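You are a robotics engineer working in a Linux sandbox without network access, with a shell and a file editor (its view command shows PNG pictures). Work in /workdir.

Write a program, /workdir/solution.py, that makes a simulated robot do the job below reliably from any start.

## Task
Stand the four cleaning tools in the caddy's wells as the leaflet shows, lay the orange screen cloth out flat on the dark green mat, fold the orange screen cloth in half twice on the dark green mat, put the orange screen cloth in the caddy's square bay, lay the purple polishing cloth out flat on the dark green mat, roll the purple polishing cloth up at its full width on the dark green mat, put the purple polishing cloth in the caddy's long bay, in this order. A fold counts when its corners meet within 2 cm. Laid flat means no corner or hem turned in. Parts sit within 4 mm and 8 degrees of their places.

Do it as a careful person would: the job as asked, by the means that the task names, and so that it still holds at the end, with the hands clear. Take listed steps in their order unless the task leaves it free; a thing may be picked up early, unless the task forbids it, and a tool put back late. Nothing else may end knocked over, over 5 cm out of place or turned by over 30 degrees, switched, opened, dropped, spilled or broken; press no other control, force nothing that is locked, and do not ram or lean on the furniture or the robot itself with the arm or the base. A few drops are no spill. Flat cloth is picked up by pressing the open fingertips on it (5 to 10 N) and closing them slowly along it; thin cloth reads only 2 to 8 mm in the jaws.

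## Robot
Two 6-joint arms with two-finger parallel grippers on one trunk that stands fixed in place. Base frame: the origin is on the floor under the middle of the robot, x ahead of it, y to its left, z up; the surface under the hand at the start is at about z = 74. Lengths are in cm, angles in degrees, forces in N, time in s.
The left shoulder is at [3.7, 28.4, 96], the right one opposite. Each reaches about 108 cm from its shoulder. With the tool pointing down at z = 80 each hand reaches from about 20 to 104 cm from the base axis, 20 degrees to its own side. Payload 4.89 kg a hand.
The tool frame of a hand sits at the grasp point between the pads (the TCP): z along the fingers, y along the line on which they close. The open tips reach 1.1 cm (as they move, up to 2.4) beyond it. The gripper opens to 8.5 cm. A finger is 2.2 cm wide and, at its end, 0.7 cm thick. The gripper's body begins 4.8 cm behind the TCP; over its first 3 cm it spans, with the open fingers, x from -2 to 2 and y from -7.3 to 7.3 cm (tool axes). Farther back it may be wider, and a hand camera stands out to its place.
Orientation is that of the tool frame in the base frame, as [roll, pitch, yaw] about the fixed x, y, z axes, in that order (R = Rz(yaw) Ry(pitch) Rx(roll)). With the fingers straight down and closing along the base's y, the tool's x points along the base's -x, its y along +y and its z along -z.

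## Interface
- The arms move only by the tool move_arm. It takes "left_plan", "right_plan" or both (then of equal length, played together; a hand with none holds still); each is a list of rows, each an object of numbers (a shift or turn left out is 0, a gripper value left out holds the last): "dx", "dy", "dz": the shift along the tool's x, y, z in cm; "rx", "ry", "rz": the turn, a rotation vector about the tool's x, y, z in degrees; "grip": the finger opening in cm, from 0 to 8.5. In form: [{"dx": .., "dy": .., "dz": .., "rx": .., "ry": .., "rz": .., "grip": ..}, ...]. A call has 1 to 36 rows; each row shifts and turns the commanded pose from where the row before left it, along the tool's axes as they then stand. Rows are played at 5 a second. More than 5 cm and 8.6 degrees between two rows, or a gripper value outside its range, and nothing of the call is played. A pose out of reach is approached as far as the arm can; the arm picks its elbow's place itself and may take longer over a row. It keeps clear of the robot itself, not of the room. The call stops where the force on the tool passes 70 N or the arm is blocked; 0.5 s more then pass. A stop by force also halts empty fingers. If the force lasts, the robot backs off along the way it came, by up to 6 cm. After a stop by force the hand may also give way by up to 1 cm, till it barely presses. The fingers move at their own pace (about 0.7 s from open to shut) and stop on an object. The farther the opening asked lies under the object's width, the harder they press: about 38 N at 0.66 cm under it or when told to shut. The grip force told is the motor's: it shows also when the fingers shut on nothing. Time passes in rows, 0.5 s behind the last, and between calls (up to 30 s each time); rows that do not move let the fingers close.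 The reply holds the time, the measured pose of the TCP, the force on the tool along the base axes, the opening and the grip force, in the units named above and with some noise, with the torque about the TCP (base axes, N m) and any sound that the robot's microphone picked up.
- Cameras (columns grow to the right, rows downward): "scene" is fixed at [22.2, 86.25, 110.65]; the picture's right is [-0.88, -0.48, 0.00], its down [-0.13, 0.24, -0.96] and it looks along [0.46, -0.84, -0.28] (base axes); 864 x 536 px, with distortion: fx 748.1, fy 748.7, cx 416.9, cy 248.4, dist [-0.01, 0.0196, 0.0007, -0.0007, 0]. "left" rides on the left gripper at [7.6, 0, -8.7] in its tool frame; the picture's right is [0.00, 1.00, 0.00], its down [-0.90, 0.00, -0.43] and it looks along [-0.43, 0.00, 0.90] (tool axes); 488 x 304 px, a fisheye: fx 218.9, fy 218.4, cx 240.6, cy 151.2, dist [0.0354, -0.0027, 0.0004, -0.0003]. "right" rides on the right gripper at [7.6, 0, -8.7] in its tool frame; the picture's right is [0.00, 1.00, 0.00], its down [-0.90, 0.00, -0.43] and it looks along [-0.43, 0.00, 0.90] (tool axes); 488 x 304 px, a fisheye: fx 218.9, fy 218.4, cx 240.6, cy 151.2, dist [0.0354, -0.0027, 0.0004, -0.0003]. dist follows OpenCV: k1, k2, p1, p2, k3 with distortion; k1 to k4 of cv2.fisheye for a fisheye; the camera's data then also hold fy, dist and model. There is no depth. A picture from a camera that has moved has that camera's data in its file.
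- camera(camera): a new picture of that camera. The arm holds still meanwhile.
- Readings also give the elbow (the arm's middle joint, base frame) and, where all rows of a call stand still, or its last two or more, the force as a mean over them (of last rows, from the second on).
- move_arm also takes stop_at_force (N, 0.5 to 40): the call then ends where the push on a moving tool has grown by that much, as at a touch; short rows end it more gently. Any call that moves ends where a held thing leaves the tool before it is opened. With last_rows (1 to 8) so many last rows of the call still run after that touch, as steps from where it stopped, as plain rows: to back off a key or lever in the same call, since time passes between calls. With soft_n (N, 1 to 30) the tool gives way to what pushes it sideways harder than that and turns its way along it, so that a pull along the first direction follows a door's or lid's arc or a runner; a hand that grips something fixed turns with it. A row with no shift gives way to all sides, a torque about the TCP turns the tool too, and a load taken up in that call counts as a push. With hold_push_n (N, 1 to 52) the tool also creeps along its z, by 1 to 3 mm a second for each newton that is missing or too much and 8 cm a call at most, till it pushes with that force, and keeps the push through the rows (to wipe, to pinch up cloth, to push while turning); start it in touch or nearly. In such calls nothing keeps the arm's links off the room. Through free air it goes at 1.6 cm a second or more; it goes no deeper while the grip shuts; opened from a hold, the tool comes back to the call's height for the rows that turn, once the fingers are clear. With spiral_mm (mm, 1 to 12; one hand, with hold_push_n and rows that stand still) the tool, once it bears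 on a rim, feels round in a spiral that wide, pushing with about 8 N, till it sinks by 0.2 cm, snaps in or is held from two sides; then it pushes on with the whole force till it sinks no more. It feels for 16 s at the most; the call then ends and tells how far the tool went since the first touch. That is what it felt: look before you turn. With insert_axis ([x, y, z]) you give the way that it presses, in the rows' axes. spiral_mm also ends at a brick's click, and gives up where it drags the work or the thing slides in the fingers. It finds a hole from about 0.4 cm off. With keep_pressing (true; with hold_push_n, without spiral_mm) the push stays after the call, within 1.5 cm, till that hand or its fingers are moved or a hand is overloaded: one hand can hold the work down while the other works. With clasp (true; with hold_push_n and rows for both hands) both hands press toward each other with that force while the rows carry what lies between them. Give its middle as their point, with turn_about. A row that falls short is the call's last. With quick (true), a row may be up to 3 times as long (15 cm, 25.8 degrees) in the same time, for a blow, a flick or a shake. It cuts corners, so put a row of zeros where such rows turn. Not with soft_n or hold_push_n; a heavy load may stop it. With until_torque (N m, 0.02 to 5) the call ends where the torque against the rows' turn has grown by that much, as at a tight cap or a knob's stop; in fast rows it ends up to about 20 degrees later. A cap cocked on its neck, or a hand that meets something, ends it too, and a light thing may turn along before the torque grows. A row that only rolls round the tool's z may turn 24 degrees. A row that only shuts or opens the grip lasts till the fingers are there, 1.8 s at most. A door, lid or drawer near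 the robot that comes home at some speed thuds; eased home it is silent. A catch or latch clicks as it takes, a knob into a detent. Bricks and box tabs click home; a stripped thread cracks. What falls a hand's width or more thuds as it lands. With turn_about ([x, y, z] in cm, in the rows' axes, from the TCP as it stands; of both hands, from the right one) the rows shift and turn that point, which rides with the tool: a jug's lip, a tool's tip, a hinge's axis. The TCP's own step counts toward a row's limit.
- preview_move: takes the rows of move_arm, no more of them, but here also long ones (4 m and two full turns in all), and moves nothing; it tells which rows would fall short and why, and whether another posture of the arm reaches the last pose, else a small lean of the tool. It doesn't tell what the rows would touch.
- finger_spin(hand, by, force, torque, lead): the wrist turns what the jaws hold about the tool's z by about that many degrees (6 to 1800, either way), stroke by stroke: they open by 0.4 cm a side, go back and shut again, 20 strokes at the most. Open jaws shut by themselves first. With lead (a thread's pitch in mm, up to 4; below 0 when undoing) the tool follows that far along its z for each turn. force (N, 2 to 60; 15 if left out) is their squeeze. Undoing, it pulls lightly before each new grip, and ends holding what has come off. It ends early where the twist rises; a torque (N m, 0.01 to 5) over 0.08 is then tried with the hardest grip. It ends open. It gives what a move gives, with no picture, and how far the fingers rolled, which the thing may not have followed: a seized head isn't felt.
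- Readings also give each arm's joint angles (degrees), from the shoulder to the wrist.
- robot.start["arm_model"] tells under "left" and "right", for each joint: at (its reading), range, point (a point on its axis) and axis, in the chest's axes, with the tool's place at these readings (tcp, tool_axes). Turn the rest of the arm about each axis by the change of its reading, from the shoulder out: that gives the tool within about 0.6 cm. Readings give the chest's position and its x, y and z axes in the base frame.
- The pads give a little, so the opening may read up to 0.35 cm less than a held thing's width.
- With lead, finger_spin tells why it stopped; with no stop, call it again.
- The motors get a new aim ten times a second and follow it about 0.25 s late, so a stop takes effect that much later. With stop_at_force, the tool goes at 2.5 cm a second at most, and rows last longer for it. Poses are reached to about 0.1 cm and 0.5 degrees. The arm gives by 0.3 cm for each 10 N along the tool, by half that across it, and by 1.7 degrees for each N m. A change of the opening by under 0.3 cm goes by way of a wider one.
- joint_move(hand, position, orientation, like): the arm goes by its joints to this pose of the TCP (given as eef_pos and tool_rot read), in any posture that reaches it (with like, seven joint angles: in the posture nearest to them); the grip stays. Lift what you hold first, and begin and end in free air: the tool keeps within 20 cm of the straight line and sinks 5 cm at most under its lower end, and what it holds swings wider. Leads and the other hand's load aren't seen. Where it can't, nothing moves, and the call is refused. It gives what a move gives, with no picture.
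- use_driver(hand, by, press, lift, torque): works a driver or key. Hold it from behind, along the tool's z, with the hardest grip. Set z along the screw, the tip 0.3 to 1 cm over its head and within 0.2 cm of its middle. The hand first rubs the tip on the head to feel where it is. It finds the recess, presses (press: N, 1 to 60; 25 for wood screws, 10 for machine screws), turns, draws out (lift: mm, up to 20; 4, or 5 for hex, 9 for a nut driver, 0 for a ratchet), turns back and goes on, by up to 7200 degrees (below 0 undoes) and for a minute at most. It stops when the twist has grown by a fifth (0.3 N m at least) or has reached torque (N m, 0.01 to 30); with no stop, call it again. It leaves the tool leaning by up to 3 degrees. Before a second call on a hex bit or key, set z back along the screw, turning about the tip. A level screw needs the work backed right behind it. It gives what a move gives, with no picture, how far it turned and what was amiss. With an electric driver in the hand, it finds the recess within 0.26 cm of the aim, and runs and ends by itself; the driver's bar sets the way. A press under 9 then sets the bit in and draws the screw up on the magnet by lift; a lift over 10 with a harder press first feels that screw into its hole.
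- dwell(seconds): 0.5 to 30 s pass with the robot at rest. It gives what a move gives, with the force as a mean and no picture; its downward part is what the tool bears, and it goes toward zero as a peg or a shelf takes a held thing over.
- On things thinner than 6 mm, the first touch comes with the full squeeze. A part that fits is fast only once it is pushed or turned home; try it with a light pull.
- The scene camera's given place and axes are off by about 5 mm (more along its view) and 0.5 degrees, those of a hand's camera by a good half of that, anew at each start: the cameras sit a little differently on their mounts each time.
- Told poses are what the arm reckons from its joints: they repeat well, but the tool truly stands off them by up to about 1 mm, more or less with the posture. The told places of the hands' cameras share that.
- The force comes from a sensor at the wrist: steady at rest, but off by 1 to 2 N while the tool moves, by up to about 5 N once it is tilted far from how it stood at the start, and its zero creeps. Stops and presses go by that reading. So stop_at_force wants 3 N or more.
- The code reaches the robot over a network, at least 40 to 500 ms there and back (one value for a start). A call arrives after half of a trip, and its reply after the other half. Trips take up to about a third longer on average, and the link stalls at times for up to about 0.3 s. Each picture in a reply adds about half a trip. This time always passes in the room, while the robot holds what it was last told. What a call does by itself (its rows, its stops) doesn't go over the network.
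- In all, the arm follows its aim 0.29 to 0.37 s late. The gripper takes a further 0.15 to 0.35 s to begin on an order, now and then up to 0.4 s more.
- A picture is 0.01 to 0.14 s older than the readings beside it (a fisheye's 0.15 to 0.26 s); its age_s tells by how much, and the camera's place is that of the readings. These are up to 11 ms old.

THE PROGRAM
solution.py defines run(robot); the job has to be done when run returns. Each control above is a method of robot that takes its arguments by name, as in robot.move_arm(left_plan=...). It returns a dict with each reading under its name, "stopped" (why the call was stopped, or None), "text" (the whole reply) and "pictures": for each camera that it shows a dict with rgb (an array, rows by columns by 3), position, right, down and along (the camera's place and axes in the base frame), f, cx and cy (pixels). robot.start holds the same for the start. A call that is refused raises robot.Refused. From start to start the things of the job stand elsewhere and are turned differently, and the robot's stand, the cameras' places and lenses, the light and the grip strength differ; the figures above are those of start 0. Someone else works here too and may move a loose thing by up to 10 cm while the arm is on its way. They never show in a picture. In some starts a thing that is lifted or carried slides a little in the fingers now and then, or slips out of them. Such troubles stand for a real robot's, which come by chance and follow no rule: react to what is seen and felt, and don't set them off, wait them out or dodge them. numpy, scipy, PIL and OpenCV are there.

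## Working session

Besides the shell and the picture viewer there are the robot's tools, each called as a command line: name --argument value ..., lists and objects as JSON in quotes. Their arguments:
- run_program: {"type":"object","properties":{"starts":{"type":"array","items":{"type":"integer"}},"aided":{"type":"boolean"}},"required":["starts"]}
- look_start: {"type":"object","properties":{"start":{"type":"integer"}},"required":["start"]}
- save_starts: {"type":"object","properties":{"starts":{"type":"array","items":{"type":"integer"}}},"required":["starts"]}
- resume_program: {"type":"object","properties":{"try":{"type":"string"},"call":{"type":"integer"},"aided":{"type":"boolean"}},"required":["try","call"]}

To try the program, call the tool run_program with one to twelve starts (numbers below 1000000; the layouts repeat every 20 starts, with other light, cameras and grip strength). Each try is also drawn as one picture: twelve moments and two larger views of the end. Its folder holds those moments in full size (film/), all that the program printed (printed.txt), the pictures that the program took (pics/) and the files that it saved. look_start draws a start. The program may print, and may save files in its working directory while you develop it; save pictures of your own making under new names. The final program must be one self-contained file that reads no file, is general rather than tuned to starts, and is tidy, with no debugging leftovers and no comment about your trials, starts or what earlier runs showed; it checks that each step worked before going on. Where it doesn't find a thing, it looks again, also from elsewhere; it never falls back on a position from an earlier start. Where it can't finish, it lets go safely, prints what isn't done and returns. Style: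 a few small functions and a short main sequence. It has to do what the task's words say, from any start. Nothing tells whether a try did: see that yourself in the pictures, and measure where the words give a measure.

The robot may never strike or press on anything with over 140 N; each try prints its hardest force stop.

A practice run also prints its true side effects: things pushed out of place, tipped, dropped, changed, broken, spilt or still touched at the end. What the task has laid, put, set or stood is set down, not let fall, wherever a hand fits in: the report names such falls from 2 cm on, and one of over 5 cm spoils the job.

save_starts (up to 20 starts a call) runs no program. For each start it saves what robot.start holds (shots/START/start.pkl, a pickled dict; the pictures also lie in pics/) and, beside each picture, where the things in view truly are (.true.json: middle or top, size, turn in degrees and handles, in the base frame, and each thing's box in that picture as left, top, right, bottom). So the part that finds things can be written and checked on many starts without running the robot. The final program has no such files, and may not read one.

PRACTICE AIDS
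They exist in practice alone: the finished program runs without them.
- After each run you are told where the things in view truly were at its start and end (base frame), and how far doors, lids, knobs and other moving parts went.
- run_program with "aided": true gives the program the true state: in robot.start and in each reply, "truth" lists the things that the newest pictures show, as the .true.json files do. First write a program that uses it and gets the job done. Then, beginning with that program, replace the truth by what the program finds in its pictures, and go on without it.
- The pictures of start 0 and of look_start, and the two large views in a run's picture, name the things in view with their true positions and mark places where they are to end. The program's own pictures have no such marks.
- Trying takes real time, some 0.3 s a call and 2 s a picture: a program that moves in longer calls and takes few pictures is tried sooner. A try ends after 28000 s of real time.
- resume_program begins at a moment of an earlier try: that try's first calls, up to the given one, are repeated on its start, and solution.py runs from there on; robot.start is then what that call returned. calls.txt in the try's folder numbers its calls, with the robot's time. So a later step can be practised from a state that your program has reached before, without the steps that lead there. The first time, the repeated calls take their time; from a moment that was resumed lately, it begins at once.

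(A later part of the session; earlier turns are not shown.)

View /workdir/v/b.png

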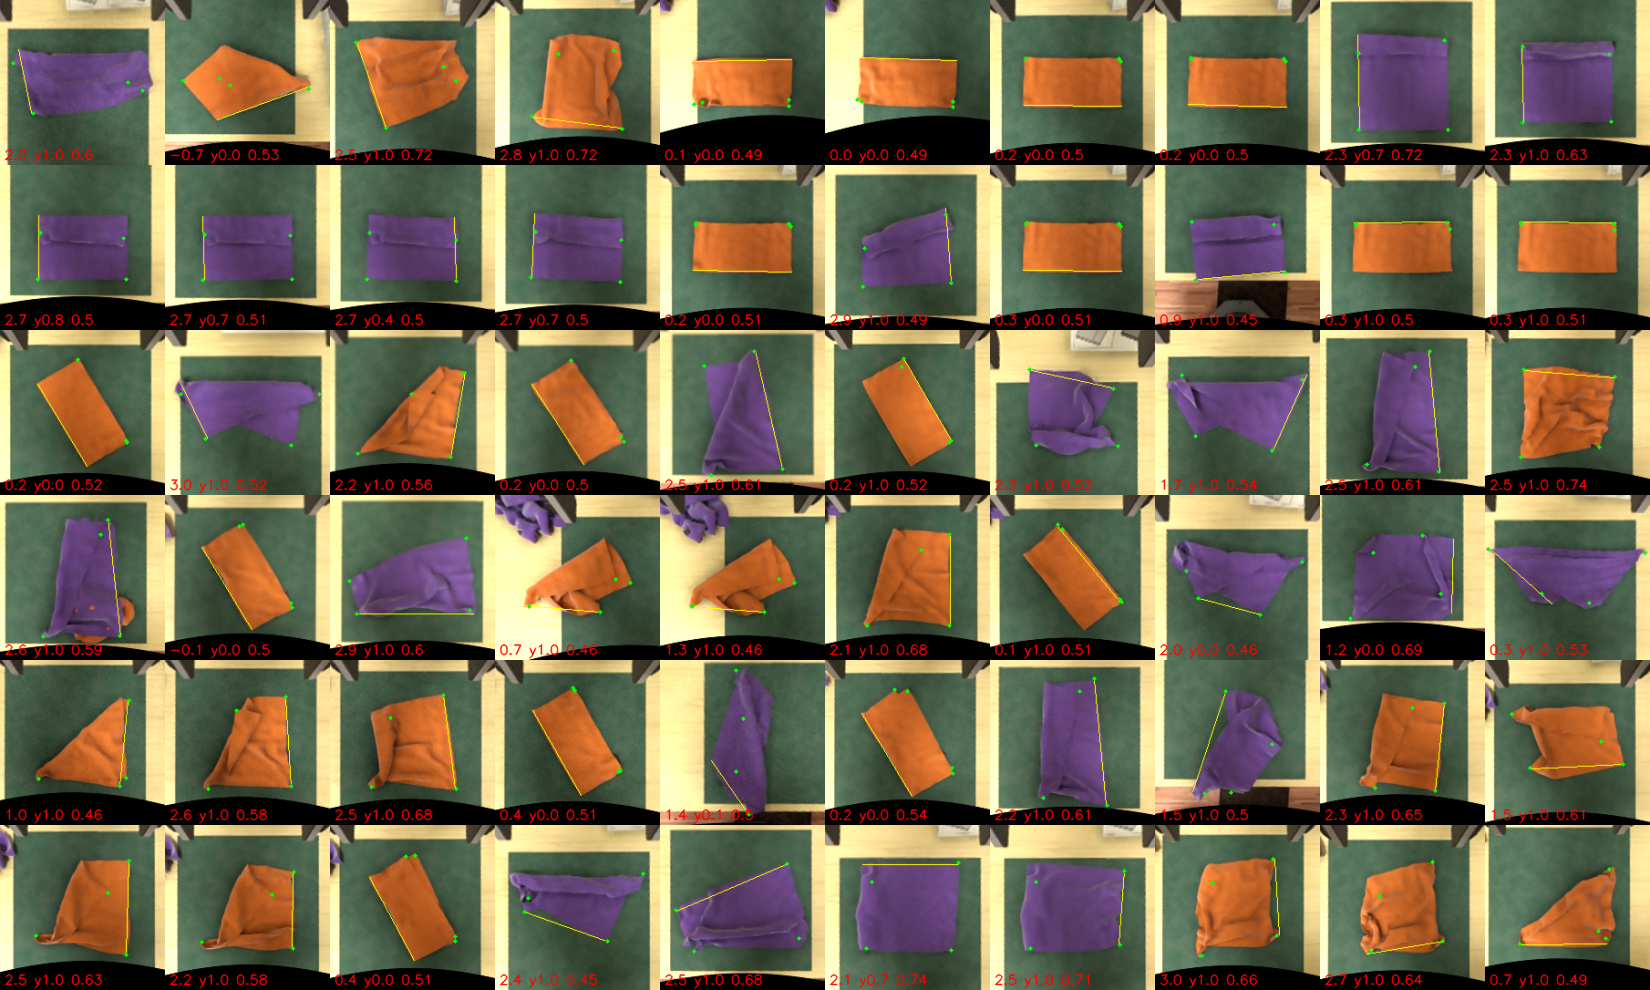

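View /workdir/v/a.png

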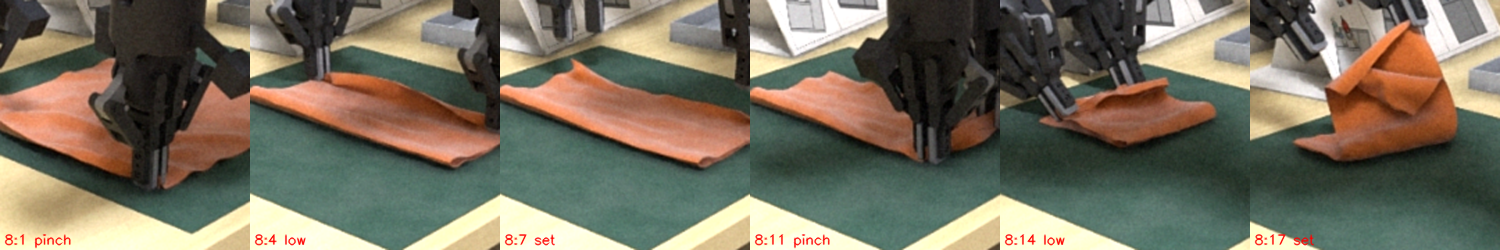

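```bash
cd /workdir; ls; ls src; wc -l src/*; ls runs | tail -30
```

```text
b.sh
big.py
dev.py
ds.py
ex.py
fake.py
fe.py
fl.py
hang.py
hd.py
mx.py
old
pics
pin.py
pk.py
runs
seq.py
seq2.py
shots
sm.py
solution.py
src
st.py
start0
t1.py
t2.py
tr.py
two.sh
v
var.py
zc.py
10_core.py
20_view.py
30_caddy.py
40_tools.py
50_cloth.py
60_flat.py
70_fold.py
base0.py
dbg.py
main_f.py
main_p.py
main_t.py
state.py
  162 src/10_core.py
  179 src/20_view.py
  214 src/30_caddy.py
  287 src/40_tools.py
  147 src/50_cloth.py
  297 src/60_flat.py
  193 src/70_fold.py
   33 src/base0.py
   67 src/dbg.py
   31 src/main_f.py
   19 src/main_p.py
    8 src/main_t.py
    2 src/state.py
 1639 total
013_start15
013_start4
013_start8
014_start8
015_start0
016_start8
017_start0
018_start8
019_start0
020_start8
021_start0
022_start8
023_start0
024_start8
025_start0
026_start8
027_start0
028_start0
028_start1
028_start10
028_start11
028_start2
028_start3
028_start4
028_start5
028_start6
028_start7
028_start8
028_start9
029_start8
```

```bash
cd /workdir; cat src/10_core.py src/20_view.py
```

```text
"""Packs the cleaning caddy: four tools in their wells, one cloth folded, one rolled.

Lengths are in cm and angles in degrees, in the robot's base frame unless said otherwise.
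"""
from collections import namedtuple
from itertools import permutations

import cv2
import numpy as np
from scipy import ndimage
from scipy.optimize import least_squares
from scipy.spatial.transform import Rotation

HANDS = ("left", "right")
SIDE = {"left": 1, "right": -1}
BASE = {"left": (6.0, 42.0), "right": (6.0, -42.0)}      # where each arm's first axis stands
TABLE = 74.0
TRAVEL = TABLE + 22          # a height of the TCP that clears all that stands on the table
OPEN = 8.5
UP = np.array([0.0, 0.0, 1.0])
CHANCE = np.random.default_rng(0)           # varies repeated tries


class Failed(Exception):
    """A step could not be done."""


# ---------------------------------------------------------------- geometry

def unit(v):
    return np.asarray(v, float) / (np.linalg.norm(v) + 1e-9)


def dist(a, b):
    return np.linalg.norm(np.subtract(a, b), axis=-1)


def heading(angle):
    return np.array([np.cos(np.radians(angle)), np.sin(np.radians(angle))])


def bearing(v):
    return np.degrees(np.arctan2(v[1], v[0]))


def wrap(angle, period=360):
    return (angle + period / 2) % period - period / 2


def turned(xy, angle):
    c, s = heading(angle)
    return np.asarray(xy, float) @ np.array([[c, s], [-s, c]])


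def at(xy, z):
    """Points of the plane, lifted to the height z."""
    xy = np.asarray(xy, float)[..., :2]
    return np.concatenate([xy, np.broadcast_to(z, xy.shape[:-1])[..., None]], -1)


# ---------------------------------------------------------------- arms

DOWN = Rotation.from_euler("y", 180, degrees=True)
Pose = namedtuple("Pose", "pos rot grip", defaults=(None, None, None))


def leaning(towards, angle):
    """The turn that tips what is upright towards a level direction."""
    return Rotation.from_rotvec(np.cross(UP, at(unit(towards), 0)) * angle, degrees=True)


def facing(yaw=0.0, lean=0.0):
    """Fingers down and camera looking along yaw, the wrist leaning that way by lean."""
    return leaning(heading(yaw), lean) * Rotation.from_euler("z", yaw, degrees=True) * DOWN


def lean_and_yaw(rot):
    q = (rot * DOWN.inv()).as_quat()
    yaw = wrap(2 * np.degrees(np.arctan2(q[2], q[3])))
    return np.append((rot * facing(yaw).inv()).as_rotvec(degrees=True), yaw)


class Rig:
    """The robot, moved by poses in the base frame."""

    def __init__(self, robot):
        self.robot, self.state, self.settled = robot, robot.start, False
        self.mount = {hand: np.zeros(6) for hand in HANDS}
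        self.asked = {hand: self.width(hand) if self.state[hand + "_grip_force"] < 5 else 0.0 for hand in HANDS}

    def pos(self, hand):
        return np.array(self.state[hand + "_eef_pos"], float)

    def rot(self, hand):
        return Rotation.from_euler("xyz", self.state[hand + "_tool_rot"], degrees=True)

    def width(self, hand):
        return self.state[hand + "_grip_width"]

    def force(self, hand):
        return np.array(self.state.get(hand + "_mean force", self.state[hand + "_contact_force"]), float)

    def settle(self):
        if not self.settled:
            self.state, self.settled = self.robot.dwell(seconds=0.5), True

    def look(self, hand):
        self.settle()
        picture = self.robot.camera(camera=hand)["pictures"][hand]
        return View(picture, self.mount[hand], Pose(self.pos(hand), self.rot(hand), self.width(hand)))

    def rows(self, paths, speed):
        """Rows that take the hands through their poses in step; a wrist never turns round the back."""
        now = {h: (self.pos(h), lean_and_yaw(self.rot(h)), self.asked[h]) for h in paths}
        rows = {h: [] for h in paths}
        for poses in zip(*paths.values()):
            goal = {h: (now[h][0] if p.pos is None else np.asarray(p.pos, float),
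                        now[h][1] if p.rot is None else lean_and_yaw(p.rot),
                        now[h][2] if p.grip is None else p.grip) for h, p in zip(paths, poses)}
            count = int(max(max(dist(now[h][0], goal[h][0]) * 5 / speed,
                                (dist(now[h][1][:3], goal[h][1][:3]) + abs(now[h][1][3] - goal[h][1][3])) / 8.5)
                            for h in paths)) + 1
            for h in paths:
                places, angles, grips = (np.linspace(a, b, count + 1) for a, b in zip(now[h], goal[h]))
                rots = [Rotation.from_rotvec(a[:3], degrees=True) * facing(a[3]) for a in angles]
                for i in range(count):
                    back = rots[i].inv()
                    step = [*back.apply(places[i + 1] - places[i]), *(back * rots[i + 1]).as_rotvec(degrees=True),
                            np.clip(grips[i + 1], 0, OPEN)]
                    rows[h].append(dict(zip(("dx", "dy", "dz", "rx", "ry", "rz", "grip"), map(float, step))))
            now = goal
        return rows

    def play(self, rows, **options):
        """Plays rows for the named hands. Tells why it stopped, if it did."""
        for first in range(0, len(next(iter(rows.values()))), 36):
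            part = {h: r[first:first + 36] for h, r in rows.items()}
            self.state = self.robot.move_arm(**{h + "_plan": r for h, r in part.items()}, **options)
            self.settled = False
            self.asked.update({h: row["grip"] for h in part for row in part[h] if "grip" in row})
            if self.state["stopped"]:
                break
        return self.state["stopped"]

    def move(self, paths, speed=24.0, **options):
        """Takes each named hand through its pose or list of poses. Tells why it didn't get there, if it didn't."""
        paths = {h: [p] if isinstance(p, Pose) else p for h, p in paths.items()}
        stopped = self.play(self.rows(paths, speed), **options)
        short = not options and any(p[-1].pos is not None and dist(p[-1].pos, self.pos(h)) > 2 for h, p in paths.items())
        if short: log('   SHORT', self.state['clock'], [(p[-1].pos, self.pos(h)) for h, p in paths.items()])  #DEV
        return stopped or ("fell short" if short else None)

    def grip(self, hands, opening, rows, **options):
        """Brings the fingers of one hand, or of several, to an opening over so many rows."""
        hands = [hands] if hands in HANDS else hands
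        return self.play({h: [{"grip": float(g)} for g in np.linspace(min(self.width(h), OPEN), opening, rows + 1)[1:]]
                          for h in hands}, **options)

    def still(self, hand, rows, **options):
        return self.play({hand: [{}] * rows}, **options)


# ---------------------------------------------------------------- pictures

WOOD = np.array([200.0, 178.0, 122.0])      # pictures are balanced so that the table has this colour


def tip_reach(opening):
    """How far the fingertips reach beyond the TCP."""
    return np.interp(opening, [0, 2, 4, 6, 8.5], [2.4, 2.35, 2.15, 1.8, 1.1])


def sample(image, pixels):
    """The image's values at sub-pixel places; zero outside it."""
    pixels = np.asarray(pixels, np.float32)
    flat = pixels.reshape(-1, 2)
    padded = np.resize(flat, (len(flat) // 1024 + 1, 1024, 2))
    values = cv2.remap(image.astype(np.float32), padded, None, cv2.INTER_LINEAR)
    return values.reshape(-1, *image.shape[2:])[:len(flat)].reshape(pixels.shape[:-1] + image.shape[2:])


def grown(mask, radius):
    """The mask widened by so many pixels, or narrowed if that is negative."""
    disc = cv2.getStructuringElement(cv2.MORPH_ELLIPSE, (2 * int(abs(radius)) + 1,) * 2)
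    return (cv2.dilate if radius > 0 else cv2.erode)(mask.astype(np.uint8), disc) > 0


def largest(mask):
    labels, count = ndimage.label(mask)
    return labels == 1 + np.argmax(np.bincount(labels.ravel())[1:]) if count else mask


class View:
    """A picture of a hand's camera; mount is the camera's shift and turn from its told place."""

    def __init__(self, picture, mount, hand_pose):
        self.picture, self.hand_pose = picture, hand_pose
        self.centre = np.array([picture["cx"], picture["cy"]])
        self.focal = np.array([picture["f"], picture["fy"]])
        self.remount(mount)
        self.free = self.unhidden()
        self.balance(np.ones(3))
        wood = self.colour(45, 13, 0.2, 0.6, 0.3)
        if wood.sum() > 1500:
            self.balance(WOOD / np.median(self.rgb[wood], 0))

    def remount(self, mount):
        axes = np.array([self.picture[k] for k in ("right", "down", "along")], float)
        self.eye = np.array(self.picture["position"], float) + mount[:3] @ axes
        self.axes = Rotation.from_rotvec(mount[3:], degrees=True).as_matrix() @ axes

    def balance(self, gains):
        self.rgb = (self.picture["rgb"] * gains).astype(np.float32)
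        hsv = cv2.cvtColor(cv2.GaussianBlur(self.rgb, (0, 0), 0.6) / 255, cv2.COLOR_RGB2HSV)
        self.hue, self.sat, self.val = cv2.split(hsv)

    def colour(self, hue, spread, min_sat, max_sat=1.0, min_val=0.06, max_val=9.0):
        return (self.free & (abs(wrap(self.hue - hue)) <= spread) & (self.sat >= min_sat) & (self.sat <= max_sat)
                & (self.val >= min_val) & (self.val <= max_val))

    def unhidden(self):
        """Where the picture shows the room, not the gripper or the lens's rim."""
        pos, rot, opening = self.hand_pose
        gap, tip = opening / 2 - 0.1, tip_reach(opening) + 0.1
        hidden = np.zeros(self.picture["rgb"].shape[:2], np.uint8)
        finger = [(1.25, gap, tip), (1.25, gap + 1.5, tip), (1.25, gap, tip - 4), (1.25, gap + 1.9, tip - 4)]
        links = [(1.7, gap, tip - 3.8), (1.7, gap + 3.3, tip - 4.2), (2.1, 0.6, -7), (2.1, gap + 3.6, -8)]
        body = [(3.2, 0, -5.7), (3.2, 4, -5.7), (1, 0, -5.7), (1, 4, -5.7), (4, 0, -9), (4, 4, -9)]
        for part in (finger, links, body):
            for side in (1, -1):
                corners = np.vstack([np.multiply(part, (1, side, 1)), np.multiply(part, (-1, side, 1))])
                outline = cv2.convexHull(self.pixels(pos + rot.apply(corners)).astype(np.int32))
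                cv2.fillConvexPoly(hidden, outline, 1)
        rows, columns = np.indices(hidden.shape)
        return (hidden == 0) & (np.hypot(columns - self.centre[0], rows - self.centre[1]) < 1.12 * self.focal[0])

    def bent(self, angle):
        return angle * np.polyval([*self.picture["dist"][3::-1], 1.0], angle * angle)

    def pixels(self, points):
        q = (np.asarray(points, float) - self.eye) @ self.axes.T
        off = np.hypot(q[..., 0], q[..., 1]) + 1e-9
        return self.centre + self.focal * q[..., :2] * (self.bent(np.arctan2(off, q[..., 2])) / off)[..., None]

    def rays(self, pixels):
        q = (np.asarray(pixels, float) - self.centre) / self.focal
        off = np.linalg.norm(q, axis=-1) + 1e-9
        angles = np.linspace(0, 1.6, 400)
        angle = np.interp(off, self.bent(angles), angles)
        return at(q * (np.sin(angle) / off)[..., None], np.cos(angle)) @ self.axes

    def on_plane(self, pixels, z=TABLE):
        rays = self.rays(pixels)
        return self.eye[:2] + rays[..., :2] * ((z - self.eye[2]) / np.minimum(rays[..., 2], -0.05))[..., None]

    def patch(self, mask, z=TABLE):
        """The places, at the height z, of a mask's pixels."""
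        return self.on_plane(np.argwhere(mask)[:, ::-1], z)

    def across(self, points, normals, reach):
        """Lines of pixels, four to a pixel, through level edges and along their normals."""
        middle = self.pixels(points)
        along = self.pixels(points + at(turned(normals, 90), 0) * 0.1) - middle
        out = turned(along, 90) / np.linalg.norm(along, axis=-1, keepdims=True)
        out *= np.sign(np.sum(out * (self.pixels(points + at(normals, 0) * 0.1) - middle), -1, keepdims=True))
        return middle[:, None] + out[:, None] * np.linspace(-reach, reach, 8 * reach + 1)[:, None]


# ---------------------------------------------------------------- the mat and the cameras' mounts

Frame = namedtuple("Frame", "centre yaw")


def placed(frame, xy):
    return frame.centre + turned(xy, frame.yaw)


def within(frame, xy):
    return turned(np.asarray(xy)[..., :2] - frame.centre, -frame.yaw)


def green(view):
    return view.colour(145, 40, 0.17, 0.7, 0.08, 0.6)


def wooden(view):
    return view.colour(43, 10, 0.25, 0.6, 0.3)


def outline(size, step):
    """Points round a rectangle, with their outward normals."""
    points, normals = [], []
    for normal in np.array([(1, 0), (0, 1), (-1, 0), (0, -1)]):
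        half = abs(normal[::-1] @ size) / 2 - 0.6
        for s in np.arange(-half, half, step):
            points.append(normal * size / 2 + normal[::-1] * s)
            normals.append(normal)
    return np.array(points), np.array(normals, float)


def spot_mat(view):
    """The mat's rough frame and size, or None if this view doesn't show all of it."""
    points = view.patch(largest(grown(grown(green(view), -2), 2)))
    if len(points) < 3000:
        return None
    centre, size, yaw = cv2.minAreaRect(points.astype(np.float32))
    size = np.array(size if abs(wrap(yaw, 180)) < 45 else size[::-1])
    return (Frame(np.array(centre), wrap(yaw, 90)), size) if 35 < size.min() and size.max() < 42 else None


def mat_edge(view, mat, size):
    """Pixels on the border between mat and table."""
    points, normals = outline(size, 0.5)
    lines = view.across(at(placed(mat, points), TABLE), turned(normals, mat.yaw), 12)
    red = sample(view.rgb[..., 0], lines)
    dark, light = red[:, :12].mean(1, keepdims=True), red[:, -12:].mean(1, keepdims=True)
    share = np.clip(((light - red) / (light - dark + 1e-3) - 0.3) / 0.4, 0, 1).mean(1, keepdims=True)
    is_mat, is_wood = sample(green(view), lines), sample(wooden(view), lines)
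    clean = (is_mat[:, :12].mean(1) > 0.8) & (is_wood[:, -12:].mean(1) > 0.8) & ((is_mat + is_wood).mean(1) > 0.8)
    return (lines[:, 0] + share * (lines[:, -1] - lines[:, 0]))[clean]


def calibrate(views, mat, size):
    """The mounts with which the mat's edges agree in the views of both hands, and the mat's frame and size."""
    shots = [(k, view, mat_edge(view, mat, size + 0.8)) for k, hand in enumerate(HANDS) for view in views[hand]]

    def misses(p):
        mounts, glare, frame, extent = p[:12].reshape(2, 6), p[12:14], Frame(p[14:16], p[16]), p[17:]
        result = [0.2 * p[:14]]
        for k, view, edge in shots:
            view.remount(mounts[k])
            points = at(view.on_plane(edge), TABLE)
            pixel = dist(points, view.eye) / view.focal[0]
            result.append((abs(within(frame, points)) - extent / 2).max(1) + glare[k] * pixel)
        return np.concatenate(result)

    fit = least_squares(misses, [0] * 14 + [*mat.centre, mat.yaw, *size], loss="soft_l1", f_scale=0.05).x
    misses(fit)
    return dict(zip(HANDS, fit[:12].reshape(2, 6))), Frame(fit[14:16], fit[16]), fit[17:]
```

```bash
cd /workdir; cat src/50_cloth.py src/60_flat.py
```

```text
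# ---------------------------------------------------------------- seeing cloth

Cloth = namedtuple("Cloth", "name colour size")
ORANGE = Cloth("orange screen cloth", (23, 8, 0.35, 1.0, 0.12), (26.4, 26.4))
PURPLE = Cloth("purple polishing cloth", (272, 45, 0.15, 1.0, 0.03), (35.4, 24.4))
CAMERA = np.array([7.6, 0.0, -8.7])      # a hand camera's place in its tool frame
MAT_HALF = 19.5
BRINK = 21.5                 # from the mat's middle to the table's near edge
STEP = 0.25                  # the spacing of an outline's points
ROUND = np.array([(1, -1), (1, 1), (-1, 1), (-1, -1)])        # a rectangle's corners, anticlockwise


def area(points):
    return cv2.contourArea(np.asarray(points, np.float32), True)


def middle_of(points):
    return (points.min(0) + points.max(0)) / 2


def gaps(points, places):
    return dist(np.asarray(places)[..., None, :], points).min(-1)


def nearest(points, places):
    return points[dist(np.asarray(places)[..., None, :], points).argmin(-1)]


def sides_of(corners):
    return np.stack([corners, np.roll(corners, -1, 0)], 1)


def outward(side):
    return turned(unit(side[1] - side[0]), -90)


def table_top(view, mat):
    """Where the picture shows the table and what lies on it."""
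    seen = view.patch(largest(grown(grown(wooden(view) | green(view), 2), -4)))
    mask = np.zeros(view.free.shape, np.uint8)
    if len(seen):
        hull = cv2.convexHull(np.clip(seen, mat.centre - [BRINK + 1, 75], mat.centre + [45, 53]).astype(np.float32))[:, 0]
        border = np.linspace(hull, np.roll(hull, -1, 0), 30, axis=1).reshape(-1, 2)
        cv2.fillPoly(mask, [view.pixels(at(border, TABLE)).astype(np.int32)], 1)
    return mask > 0


def spot_cloth(view, cloth, mat, z=TABLE + 0.2):
    """The cloth's outline on the table, anticlockwise, and whether all of it is in view; or None, False."""
    mask = view.colour(*cloth.colour) & table_top(view, mat)
    mask = ndimage.binary_fill_holes(mask & grown(largest(grown(grown(mask, 1), -3)), 9))
    if mask.sum() < 150:
        return None, False
    fine = cv2.resize(cv2.GaussianBlur(mask.astype(np.float32), (0, 0), 0.6), None, fx=3, fy=3) > 0.5
    contours, _ = cv2.findContours(fine.astype(np.uint8), cv2.RETR_EXTERNAL, cv2.CHAIN_APPROX_NONE)
    points = view.on_plane((max(contours, key=cv2.contourArea)[:, 0] - 1) / 3, z)
    points = ndimage.gaussian_filter1d(points if area(points) > 0 else points[::-1], 2, 0, mode="wrap")
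    way = np.cumsum(dist(points, np.roll(points, 1, 0)))
    even = np.stack([np.interp(np.arange(0, way[-1], STEP), way, c, period=way[-1]) for c in points.T], 1)
    whole = not (grown(mask, 2) & ~view.free).any() and not mask[:2].any()
    return even, whole


def look_down(rig, hand, place, distance=45.0):
    """A view with a place on the table in the middle of what the fingers leave free."""
    for lean in range(0, 40, 3):
        rot = facing(0, 4 - lean)
        pos = at(place, TABLE) - rot.apply(CAMERA + distance * unit([-0.18, 0, 1]))
        if spare_reach(hand, pos, rot) > 1:
            break
    return look_from(rig, hand, pos, pos[2] - TABLE, 0, 4 - lean)


def park(rig, hand, mat):
    """Takes a hand out of the other one's way."""
    if dist(rig.pos(hand), resting(hand, mat).pos) > 3:
        travel(rig, {hand: resting(hand, mat)})


def find_cloth(rig, cloth, mat, near):
    """The outline of the whole cloth, seen from above it."""
    rig.cloth = cloth.name  #DEV
    for place in (near, *(mat.centre + shift for shift in ((0, 0), (5, 32), (0, -35)))):
        for distance in cloth.size[0] + np.array([11, 11, 19]):
            hand, other = HANDS if place[1] > mat.centre[1] - 20 else HANDS[::-1]
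            park(rig, other, mat)
            points, whole = spot_cloth(look_down(rig, hand, place, distance), cloth, mat)
            if points is None or not 60 < area(points) < 1.3 * np.prod(cloth.size):
                break
            if whole and dist(middle_of(points), place) < 12:
                return points
            place = middle_of(points)
    raise Failed(f"the {cloth.name} was not found")


def spread_corners(points, size):
    """Where the corners of a sheet of that size would lie if all that is turned in were opened out."""
    def fit(frame):
        outside = (abs(within(frame, points)) - half).max(1)
        return np.sum(np.exp(-(outside / 0.5) ** 2) - np.clip(outside - 0.6, 0, 2))

    half, frames = np.divide(size, 2), []
    for yaw in np.arange(-45, 135, 0.75):
        local = turned(points, -yaw)
        low, high = np.percentile(local, [3, 97], axis=0)
        slack = half - (high - low) / 2
        frames += [Frame(turned((low + high) / 2 + slack * shift, yaw), yaw) for shift in grid((0, 0), 1, 1).reshape(-1, 2)]
    return placed(max(frames, key=fit), ROUND * half)


def sharp_corner(points, near):
    """Where the outline's two edges beside a corner would meet."""
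    ring = np.roll(points, -np.argmin(dist(points, near)), 0)
    edges = ring[12:32], ring[-32:-12]
    normals = [outward((edge[:4].mean(0), edge[-4:].mean(0))) for edge in edges]
    return near + np.linalg.lstsq(normals, [n @ (edge.mean(0) - near) for n, edge in zip(normals, edges)], rcond=0.5)[0]


def worst_flaw(points, corners):
    """Where the outline falls most short of the flat cloth's, by how much, and the way out there."""
    border = np.linspace(corners, np.roll(corners, -1, 0), 6, endpoint=False, axis=1).reshape(-1, 2)
    short = np.array([-cv2.pointPolygonTest(points.astype(np.float32), tuple(p), True) - 0.4 for p in border])
    short[::6] = np.maximum(short[::6], gaps(points, [sharp_corner(points, c) for c in corners]))
    k = np.argmax(short)
    return nearest(points, border[k]), short[k], unit(outward(border[[k - 1, k]]) + outward(border[[k, k - 23]]))


def bends(points, reach):
    """How sharply the outline turns at each point, over some reach either way."""
    ahead, behind = (np.roll(points, k * int(reach / STEP), 0) for k in (-1, 1))
    return wrap(bearing((ahead - points).T) - bearing((points - behind).T))


def hems(points, size):
    """The outline's straight stretches from corner to corner: how much like a whole hem each is, its ends, their bends."""
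    tight, wide = bends(points, 1.5), bends(points, 5)
    corners = np.flatnonzero((tight + wide == ndimage.maximum_filter1d(tight + wide, 13, mode="wrap")) & (tight + wide > 50))
    for pair in map(list, permutations(corners, 2)):
        ends, span = points[pair], dist(*points[pair])
        inset = (ends[0] - np.roll(points, -pair[0], 0)) @ outward(ends)
        crooked = abs(inset[:(pair[1] - pair[0]) % len(points)]).max()
        if 19 < span < size[0] + 2.5 and crooked < 3.5:
            cornered = np.sum(1.4 * np.exp(-((wide[pair] - 90) / 22) ** 2) + np.minimum(tight[pair], 80) / 60)
            misfit = min(abs(span - np.array(size)))
            yield cornered + min(inset.max(), 22) / 8 - 0.3 * crooked - 0.2 * misfit, ends, wide[pair]


# ---------------------------------------------------------------- handling cloth

Grip = namedtuple("Grip", "place yaw lean", defaults=[(0.0, 0.0)])
PINCH = 3.8                  # the opening with which flat cloth is pinched up
SLIT = 1.5                   # the opening with which cloth is only touched
NEAREST = 33.0               # how near to the robot the fingertips may come


def tips_at(hand, tip, yaw, lean=(0.0, 0.0)):
    """The pose with the shut fingertips at a point. The wrist leans as told, and back if reach needs it."""
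    wanted, home = leaning(lean, np.linalg.norm(lean)) * facing(yaw), unit(np.subtract(BASE[hand], tip[:2]))
    if abs(home @ heading(yaw)) > 0.65:     # this lean keeps both fingertips level
        home = heading(yaw) * (home @ heading(yaw))
    for back in range(56):
        rot = leaning(home, back) * wanted
        pos = tip - rot.apply([0, 0, tip_reach(0)])
        if spare_reach(hand, pos, rot) > 0.3:
            break
    return Pose(pos, rot)


def fingertip(rig, hand):
    return rig.pos(hand) + rig.rot(hand).apply([0, 0, tip_reach(0)])


def out_of_reach(hand, place):
    """By how much an upright hand falls short of a place on the table."""
    return max(-spare_reach(hand, at(place, TABLE + 2), DOWN), 0)


def for_both(places):
    """Two places, in the order in which the left and the right hand get at them best."""
    return max((places, places[::-1]), key=lambda p: unit(p[0] - p[1])[1] - min(sum(map(out_of_reach, HANDS, p)) / 10, 0.6))


def pair_of_grips(left, right):
    """Both hands' grips, closing across the line between two places. Close together, wrists and cameras stand apart."""
    line, span = unit(left - right), dist(left, right)
    lean = line * np.clip(14.2 + 13 * abs(line[0]) - span, 0, 12)
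    yaws = [wrap(bearing(line) + 65, 180) - 65] * 2 if span > 15.5 else [bearing(-line), bearing(line)]
    return {h: Grip(place, np.clip(yaw, -160, 160), SIDE[h] * lean) for h, place, yaw in zip(HANDS, (left, right), yaws)}


def edge_grips(points, ends, along, inset):
    """Both hands' grips so far along from the ends of an edge, which is given anticlockwise, and so far inside it."""
    places = nearest(points, ends + np.outer(np.multiply(along, (1, -1)), unit(ends[1] - ends[0])))
    return pair_of_grips(*for_both(places - outward(ends) * inset))


def shifted(grips, shift):
    return {h: grip._replace(place=grip.place + shift) for h, grip in grips.items()}


def raised(grips, height):
    return {h: grip._replace(place=at(grip.place, TABLE + height)) for h, grip in grips.items()}


def holds(rig, hands, least=0.07):
    return all(least < rig.width(hand) < 3 and rig.asked[hand] == 0 for hand in hands)


def carry(rig, stations, speed=20.0):
    """Takes the fingertips through stations, each a grip for every hand. Tells whether the cloth is still held."""
    paths = {h: [tips_at(h, *station[h]) for station in stations] for h in stations[0]}
    return not rig.move(paths, speed) and holds(rig, paths)


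def touch(rig, grips, opening):
    """Sets the fingertips on the cloth. Tells whether they got there."""
    def poses(height):
        return {h: tips_at(h, *grip)._replace(grip=opening) for h, grip in raised(grips, height).items()}

    over = poses(min(15, max(fingertip(rig, h)[2] for h in grips) - TABLE))
    if rig.move({h: [over[h], poses(1.8)[h]] for h in grips}):
        return False
    rig.move(poses(tip_reach(opening) - 2.8), speed=2.5, stop_at_force=3)
    return True


def slide_fingers(rig, hands, way, opening, force):
    """Opens or shuts the fingers along the cloth. Only the finger on the side of way moves, or both if that is zero."""
    start = max(map(rig.width, hands))
    grips = np.pad(np.linspace(min(start, OPEN), opening, int(2.8 * abs(opening - start)) + 2), 3, "edge")
    steps = np.roll(np.diff(grips, prepend=grips[0]), 1) / 2
    sinks = np.maximum(-np.diff(tip_reach(grips), prepend=tip_reach(grips[0])), 0.002)
    sides = {h: rig.rot(h).inv().apply(at(way, 0))[1] for h in hands}
    return rig.play({h: [{"dy": float(step * side), "dz": float(sink), "grip": float(grip)}
                         for step, sink, grip in zip(steps, sinks, grips)] for h, side in sides.items()}, hold_push_n=force)


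def pinch(rig, grips, opening=PINCH, way=(0, 0)):
    """Presses the open fingertips on the cloth and shuts them along it. Tells whether each hand has cloth."""
    if not touch(rig, grips, opening):
        return False
    if slide_fingers(rig, grips, way, 0, 7):
        slide_fingers(rig, grips, way, 0, 7)
    say(rig, 'pinched', [rig.width(h) for h in grips], [round(float(fingertip(rig,h)[2]-74),2) for h in grips])  #DEV
    return holds(rig, grips, 0.12)


def rub(rig, shifts, force=3):
    """Moves the cloth under the fingertips."""
    rig.move({h: [Pose(rig.pos(h) + at(shift * part, 0)) for part in (0.01, 0.02, 0.03, 1)] for h, shift in shifts.items()},
             speed=5, hold_push_n=force)


def lift_off(rig, hands, height=12):
    rig.move({h: [reachable(h, rig.pos(h) + UP * rise, rig.rot(h)) for rise in (2, height)] for h in hands}, speed=15)


def put_down(rig, hands, mat):
    """Lowers whatever the hands still hold to the table, lets go of it and lifts them clear."""
    busy = [h for h in hands if rig.asked[h] == 0]
    aloft = {h: fingertip(rig, h) for h in busy if holds(rig, [h]) and fingertip(rig, h)[2] > TABLE + 4}
    if aloft:
        grips = {h: Grip(tip[:2], lean_and_yaw(rig.rot(h))[3]) for h, tip in aloft.items()}
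        for idle in set(HANDS) - set(aloft):
            park(rig, idle, mat)
        grips = shifted(grips, mat.centre - np.mean([grip.place for grip in grips.values()], 0))
        carry(rig, [raised(grips, max(tip[2] for tip in aloft.values()) - TABLE), raised(grips, 4)])
    if busy:
        rig.grip(busy, 5, rows=1)
        lift_off(rig, busy)


# ---------------------------------------------------------------- laying cloth out flat

def work_place(cloth, mat):
    """The middle of the place on the mat where both hands reach the flat cloth best."""
    play = np.minimum(MAT_HALF - 1 - np.divide(cloth.size, 2), 4.5)
    return mat.centre + np.clip([58, 0] - mat.centre, -play, play)


def take_tip(rig, hand, points, tip, mat):
    """Pinches a bit of cloth that sticks out. Gives the grip and the way into the cloth there, or None."""
    inward = unit(points[dist(points, tip) < 5].mean(0) - tip + 0.5 * unit(points.mean(0) - tip))
    for depth, opening in ((3.0, 4.2), (4.0, 5.4), (3.5, 7)):
        place = np.maximum(tip + inward * depth, mat.centre - [BRINK - 3, 99])
        grip = Grip(place, wrap(bearing(inward) + 20 * SIDE[hand], 180) - 20 * SIDE[hand])
        if pinch(rig, {hand: grip}, opening):
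            return grip, inward
        put_down(rig, [hand], mat)
    return None, None


def trail(rig, points, tip, cloth, mat):
    """Hangs the cloth by a tip from the left hand and trails it across the mat. Gives its outline, or None."""
    grip, inward = take_tip(rig, "left", points, tip, mat)
    if not grip:
        return None
    hang, yaw = np.hypot(*cloth.size), np.clip(grip.yaw + wrap(-90 - bearing(inward)), -135, 135)
    way = [(-3, 0, hang + 2), (-3, -17, hang), (-3, -6, hang - 6), (-3, hang - 13, 1.5)]
    if carry(rig, [{"left": Grip(at(grip.place + inward * 4, TABLE + 14), grip.yaw)}]
             + [{"left": Grip(at(mat.centre, TABLE) + p, yaw, (0, 12))} for p in way]):
        return spot_cloth(look_from(rig, "right", mat.centre - [2, 0], 26, 0, 4), cloth, mat)[0]


def open_out(rig, points, cloth, mat):
    """What hangs lowest is a corner: finds two opposite ones and lays the cloth down by them."""
    tip = max(points[::3], key=lambda p: dist(p, points.mean(0)) - out_of_reach("left", p))
    if dist(tip, points.mean(0)) ** 2 > area(points):       # a long bundle opens from its side
        tip = nearest(points, points.mean(0) + CHANCE.normal(0, 2, 2))
    for tries_left in (2, 1, 0):
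        points = trail(rig, points, tip, cloth, mat)
        if points is None:
            return
        held = fingertip(rig, "left")[:2]
        tip = points[np.argmax(dist(points, held))]
        say(rig, 'tail', float(dist(tip, held)), tcloth(rig, cloth))  #DEV
        if dist(tip, held) > np.hypot(*cloth.size) - (7.5 if tries_left else 12):
            break
        put_down(rig, ["left"], mat)
        park(rig, "right", mat)
    else:
        return
    if cloth.size[0] - cloth.size[1] < 5:           # a square is held off its diagonal, or two corners would coincide
        tip = max(points[dist(points, tip) < 7], key=lambda p: abs(wrap(bearing(p - held) - bearing(tip - held))))
    if take_tip(rig, "right", points, tip, mat)[0]:
        lay_down(rig, 1, 22, cloth, mat)


def lay_down(rig, forward, length, cloth, mat):
    """Lifts the cloth in both hands, draws it taut and trails it onto the mat, away from the robot or towards it."""
    def abreast(place, height, turn=1.0):
        offset = heading(skew * (1 - turn) + 90) * span / 2
        return {h: g._replace(place=at(np.maximum(g.place, [NEAREST, -99]), TABLE + height), yaw=np.clip(yaws[h] - skew * turn, -160, 160))
                for h, g in pair_of_grips(place + offset, place - offset).items()}

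    left, right = (fingertip(rig, h)[:2] for h in HANDS)
    yaws, spot = {h: lean_and_yaw(rig.rot(h))[3] for h in HANDS}, work_place(cloth, mat)
    middle, span, skew = (left + right) / 2, dist(left, right), wrap(bearing(left - right) - 90)
    aloft, hang, end = spot - [6 * forward, 0], length - 3.5, length / 2 - 4.4
    if not carry(rig, [abreast(middle + (aloft - middle) * s, 6 + (length - 4) * s ** 0.5, s) for s in np.linspace(0, 1, 5)]):
        return False
    rig.move({h: Pose(rig.pos(h) + [0, SIDE[h] * 6, 0]) for h in HANDS}, speed=0.9, stop_at_force=2)
    say(rig, 'taut', span, dist(*(fingertip(rig, h) for h in HANDS)), [(rig.force(h)[1].item(), rig.width(h)) for h in HANDS]); rig.look('scene')  #DEV
    span = dist(*(fingertip(rig, h) for h in HANDS)) - 0.7
    way = [(end - hang - 8, hang + 3), (end - hang + 1, hang - 4), (end - 6, 3.5), (end - 1.5, 0.8), (end, 0.4)]
    return carry(rig, [abreast(spot + [max(x, -25) * forward, 0], height) for x, height in way], speed=14)


def hem_to_hold(points, cloth, trailed, mat):
    """The ends of the likeliest hem and the grips on it, or None. Short hems and the one trailed last come first."""
    options = []
    for likeness, ends, bend in hems(points, cloth.size):
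        grips = edge_grips(points, ends, np.interp(bend, [105, 125], [1.8, 4.5]), 0.8 + PINCH / 2)
        trouble = sum(out_of_reach(h, g.place) + max(mat.centre[0] - BRINK + 3 - g.place[0], 0) * 9 for h, g in grips.items())
        merit = likeness + 0.4 * outward(ends) @ trailed + (dist(*ends) < 29) - trouble / 5 + CHANCE.uniform(0, 0.6)
        if merit > 3.5 and dist(*(g.place for g in grips.values())) > 15.6:
            options.append((merit, ends, grips))
    return max(options, key=lambda option: option[0])[1:] if options else None


def lay_by_hem(rig, ends, grips, cloth, mat):
    """Takes the cloth by the ends of a hem and lays it down anew. Gives the way its loose end was trailed."""
    forward = np.sign((ends[1] - ends[0]) @ (grips["left"].place - grips["right"].place))
    if pinch(rig, grips) and lay_down(rig, forward, cloth.size[int(dist(*ends) > 29)], cloth, mat):
        slide_fingers(rig, HANDS, (forward, 0), PINCH + 1.5, 4)
        lift_off(rig, HANDS)
    return np.array([-forward, 0])


def drag(rig, points, side, reach, cloth, mat):
    """Draws the cloth by a side, under two fingertips, till that side lies square so far from the work place's middle."""
    grips, turn = edge_grips(points, nearest(points, side), 2.5, 2.2), wrap(-bearing(outward(side)), 90)
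    goal = work_place(cloth, mat) + turned(outward(side), turn) * reach
    if touch(rig, grips, SLIT):
        rub(rig, {h: goal + turned(g.place - side.mean(0), turn) * 1.05 - g.place for h, g in grips.items()})
    lift_off(rig, HANDS)


def drag_clear(rig, points, corners, out, cloth, mat):
    """Draws the cloth away from a flaw, as far as the mat and reach allow, which pulls out wrinkles and tucks."""
    def reach(side):
        edge = np.clip(spot + outward(side).round() * 20, mat.centre - MAT_HALF + 1, np.minimum(mat.centre + MAT_HALF - 1, [91, 99]))
        return dist(edge, spot)

    spot = work_place(cloth, mat)
    side = max(sides_of(corners), key=lambda s: (reach(s) - (s.mean(0) - spot) @ outward(s)) * (0.35 - outward(s) @ out))
    drag(rig, points, side, reach(side), cloth, mat)


def iron(rig, grips, out):
    """Holds the cloth down with one finger and strokes outwards with the other, over the places of the grips."""
    if touch(rig, shifted(grips, -out * 6), SLIT):
        slide_fingers(rig, grips, out, 8, 4)
    lift_off(rig, grips)


def unfurl(rig, place, short, out, mat):
    """Rolls out what is turned under at a place by rubbing it inwards and back, then strokes out what is turned up."""
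    hand, other = HANDS if out_of_reach("left", place) <= out_of_reach("right", place) else HANDS[::-1]
    grips = {hand: Grip(place, wrap(bearing(out) + 90 + 20 * SIDE[hand], 180) - 20 * SIDE[hand])}
    inwards = min(2 * short + 2.5, 9)
    park(rig, other, mat)
    if touch(rig, shifted(grips, -out * 1.9), SLIT):
        rub(rig, {hand: -out * inwards}, VAR['rub'])
        slide_fingers(rig, grips, out, SLIT + min(short, 4) + 0.3, VAR['rub'])
        rub(rig, {hand: out * (inwards + 0.5)})
    lift_off(rig, grips, 4)
    iron(rig, shifted(grips, out * min(short, 1.5) * 0.5), out)


def lay_flat(rig, cloth, mat, near, rounds=40):
    """Lays the cloth out flat and square on the mat, lengthwise away from the robot. Gives its outline."""
    spot, trailed, repairs, lays = work_place(cloth, mat), np.zeros(2), 0, 0
    for _ in range(rounds):
        points = find_cloth(rig, cloth, mat, near)
        near, corners = spot, spread_corners(points, cloth.size)
        share, (place, short, out) = area(points) / np.prod(cloth.size), worst_flaw(points, corners)
        nearly_flat = share > 0.86 and short < 6 and np.ptp(points[:, 0]) > cloth.size[0] - 5
        say(rig, cloth.name[:6], [round(float(short), 1)], float(share), 0, tcloth(rig, cloth))  #DEV
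        if rig.state['clock'] > LIMIT[0]: return points  #DEV
        if nearly_flat and short < 0.85 and share > 0.96:
            if abs(within(mat, points)).max() < MAT_HALF + 0.2 and abs(wrap(bearing(corners[1] - corners[0]), 90)) < 8:
                return points
            side = sides_of(corners)[np.argmax([(s.mean(0) - mat.centre) @ outward(s) for s in sides_of(corners)]) - 2]
            say(rig, 'ACT', 'centre')  #DEV
            drag(rig, points, side, dist(side.mean(0), corners.mean(0)) + 0.5, cloth, mat)
        elif nearly_flat and repairs < 6:
            say(rig, 'ACT', 'drag' if repairs % 3 == 0 and share < 0.985 else 'unfurl')  #DEV
            if repairs % 3 == 0 and share < 0.985:
                drag_clear(rig, points, corners, out, cloth, mat)
            else:
                unfurl(rig, place, short, out, mat)
            repairs, lays = repairs + 1, 0
        elif share > 0.42 and lays < (3 if share < 0.75 else 5) and (hem := hem_to_hold(points, cloth, trailed, mat)):
            say(rig, 'ACT', 'lay')  #DEV
            trailed, repairs, lays = lay_by_hem(rig, *hem, cloth, mat), 0, lays + 1
        else:
            say(rig, 'ACT', 'open')  #DEV
            open_out(rig, points, cloth, mat)
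            trailed, repairs, lays = np.array([-1, 0]), 0, 0
        put_down(rig, HANDS, mat)
    raise Failed(f"the {cloth.name} would not lie flat")
```

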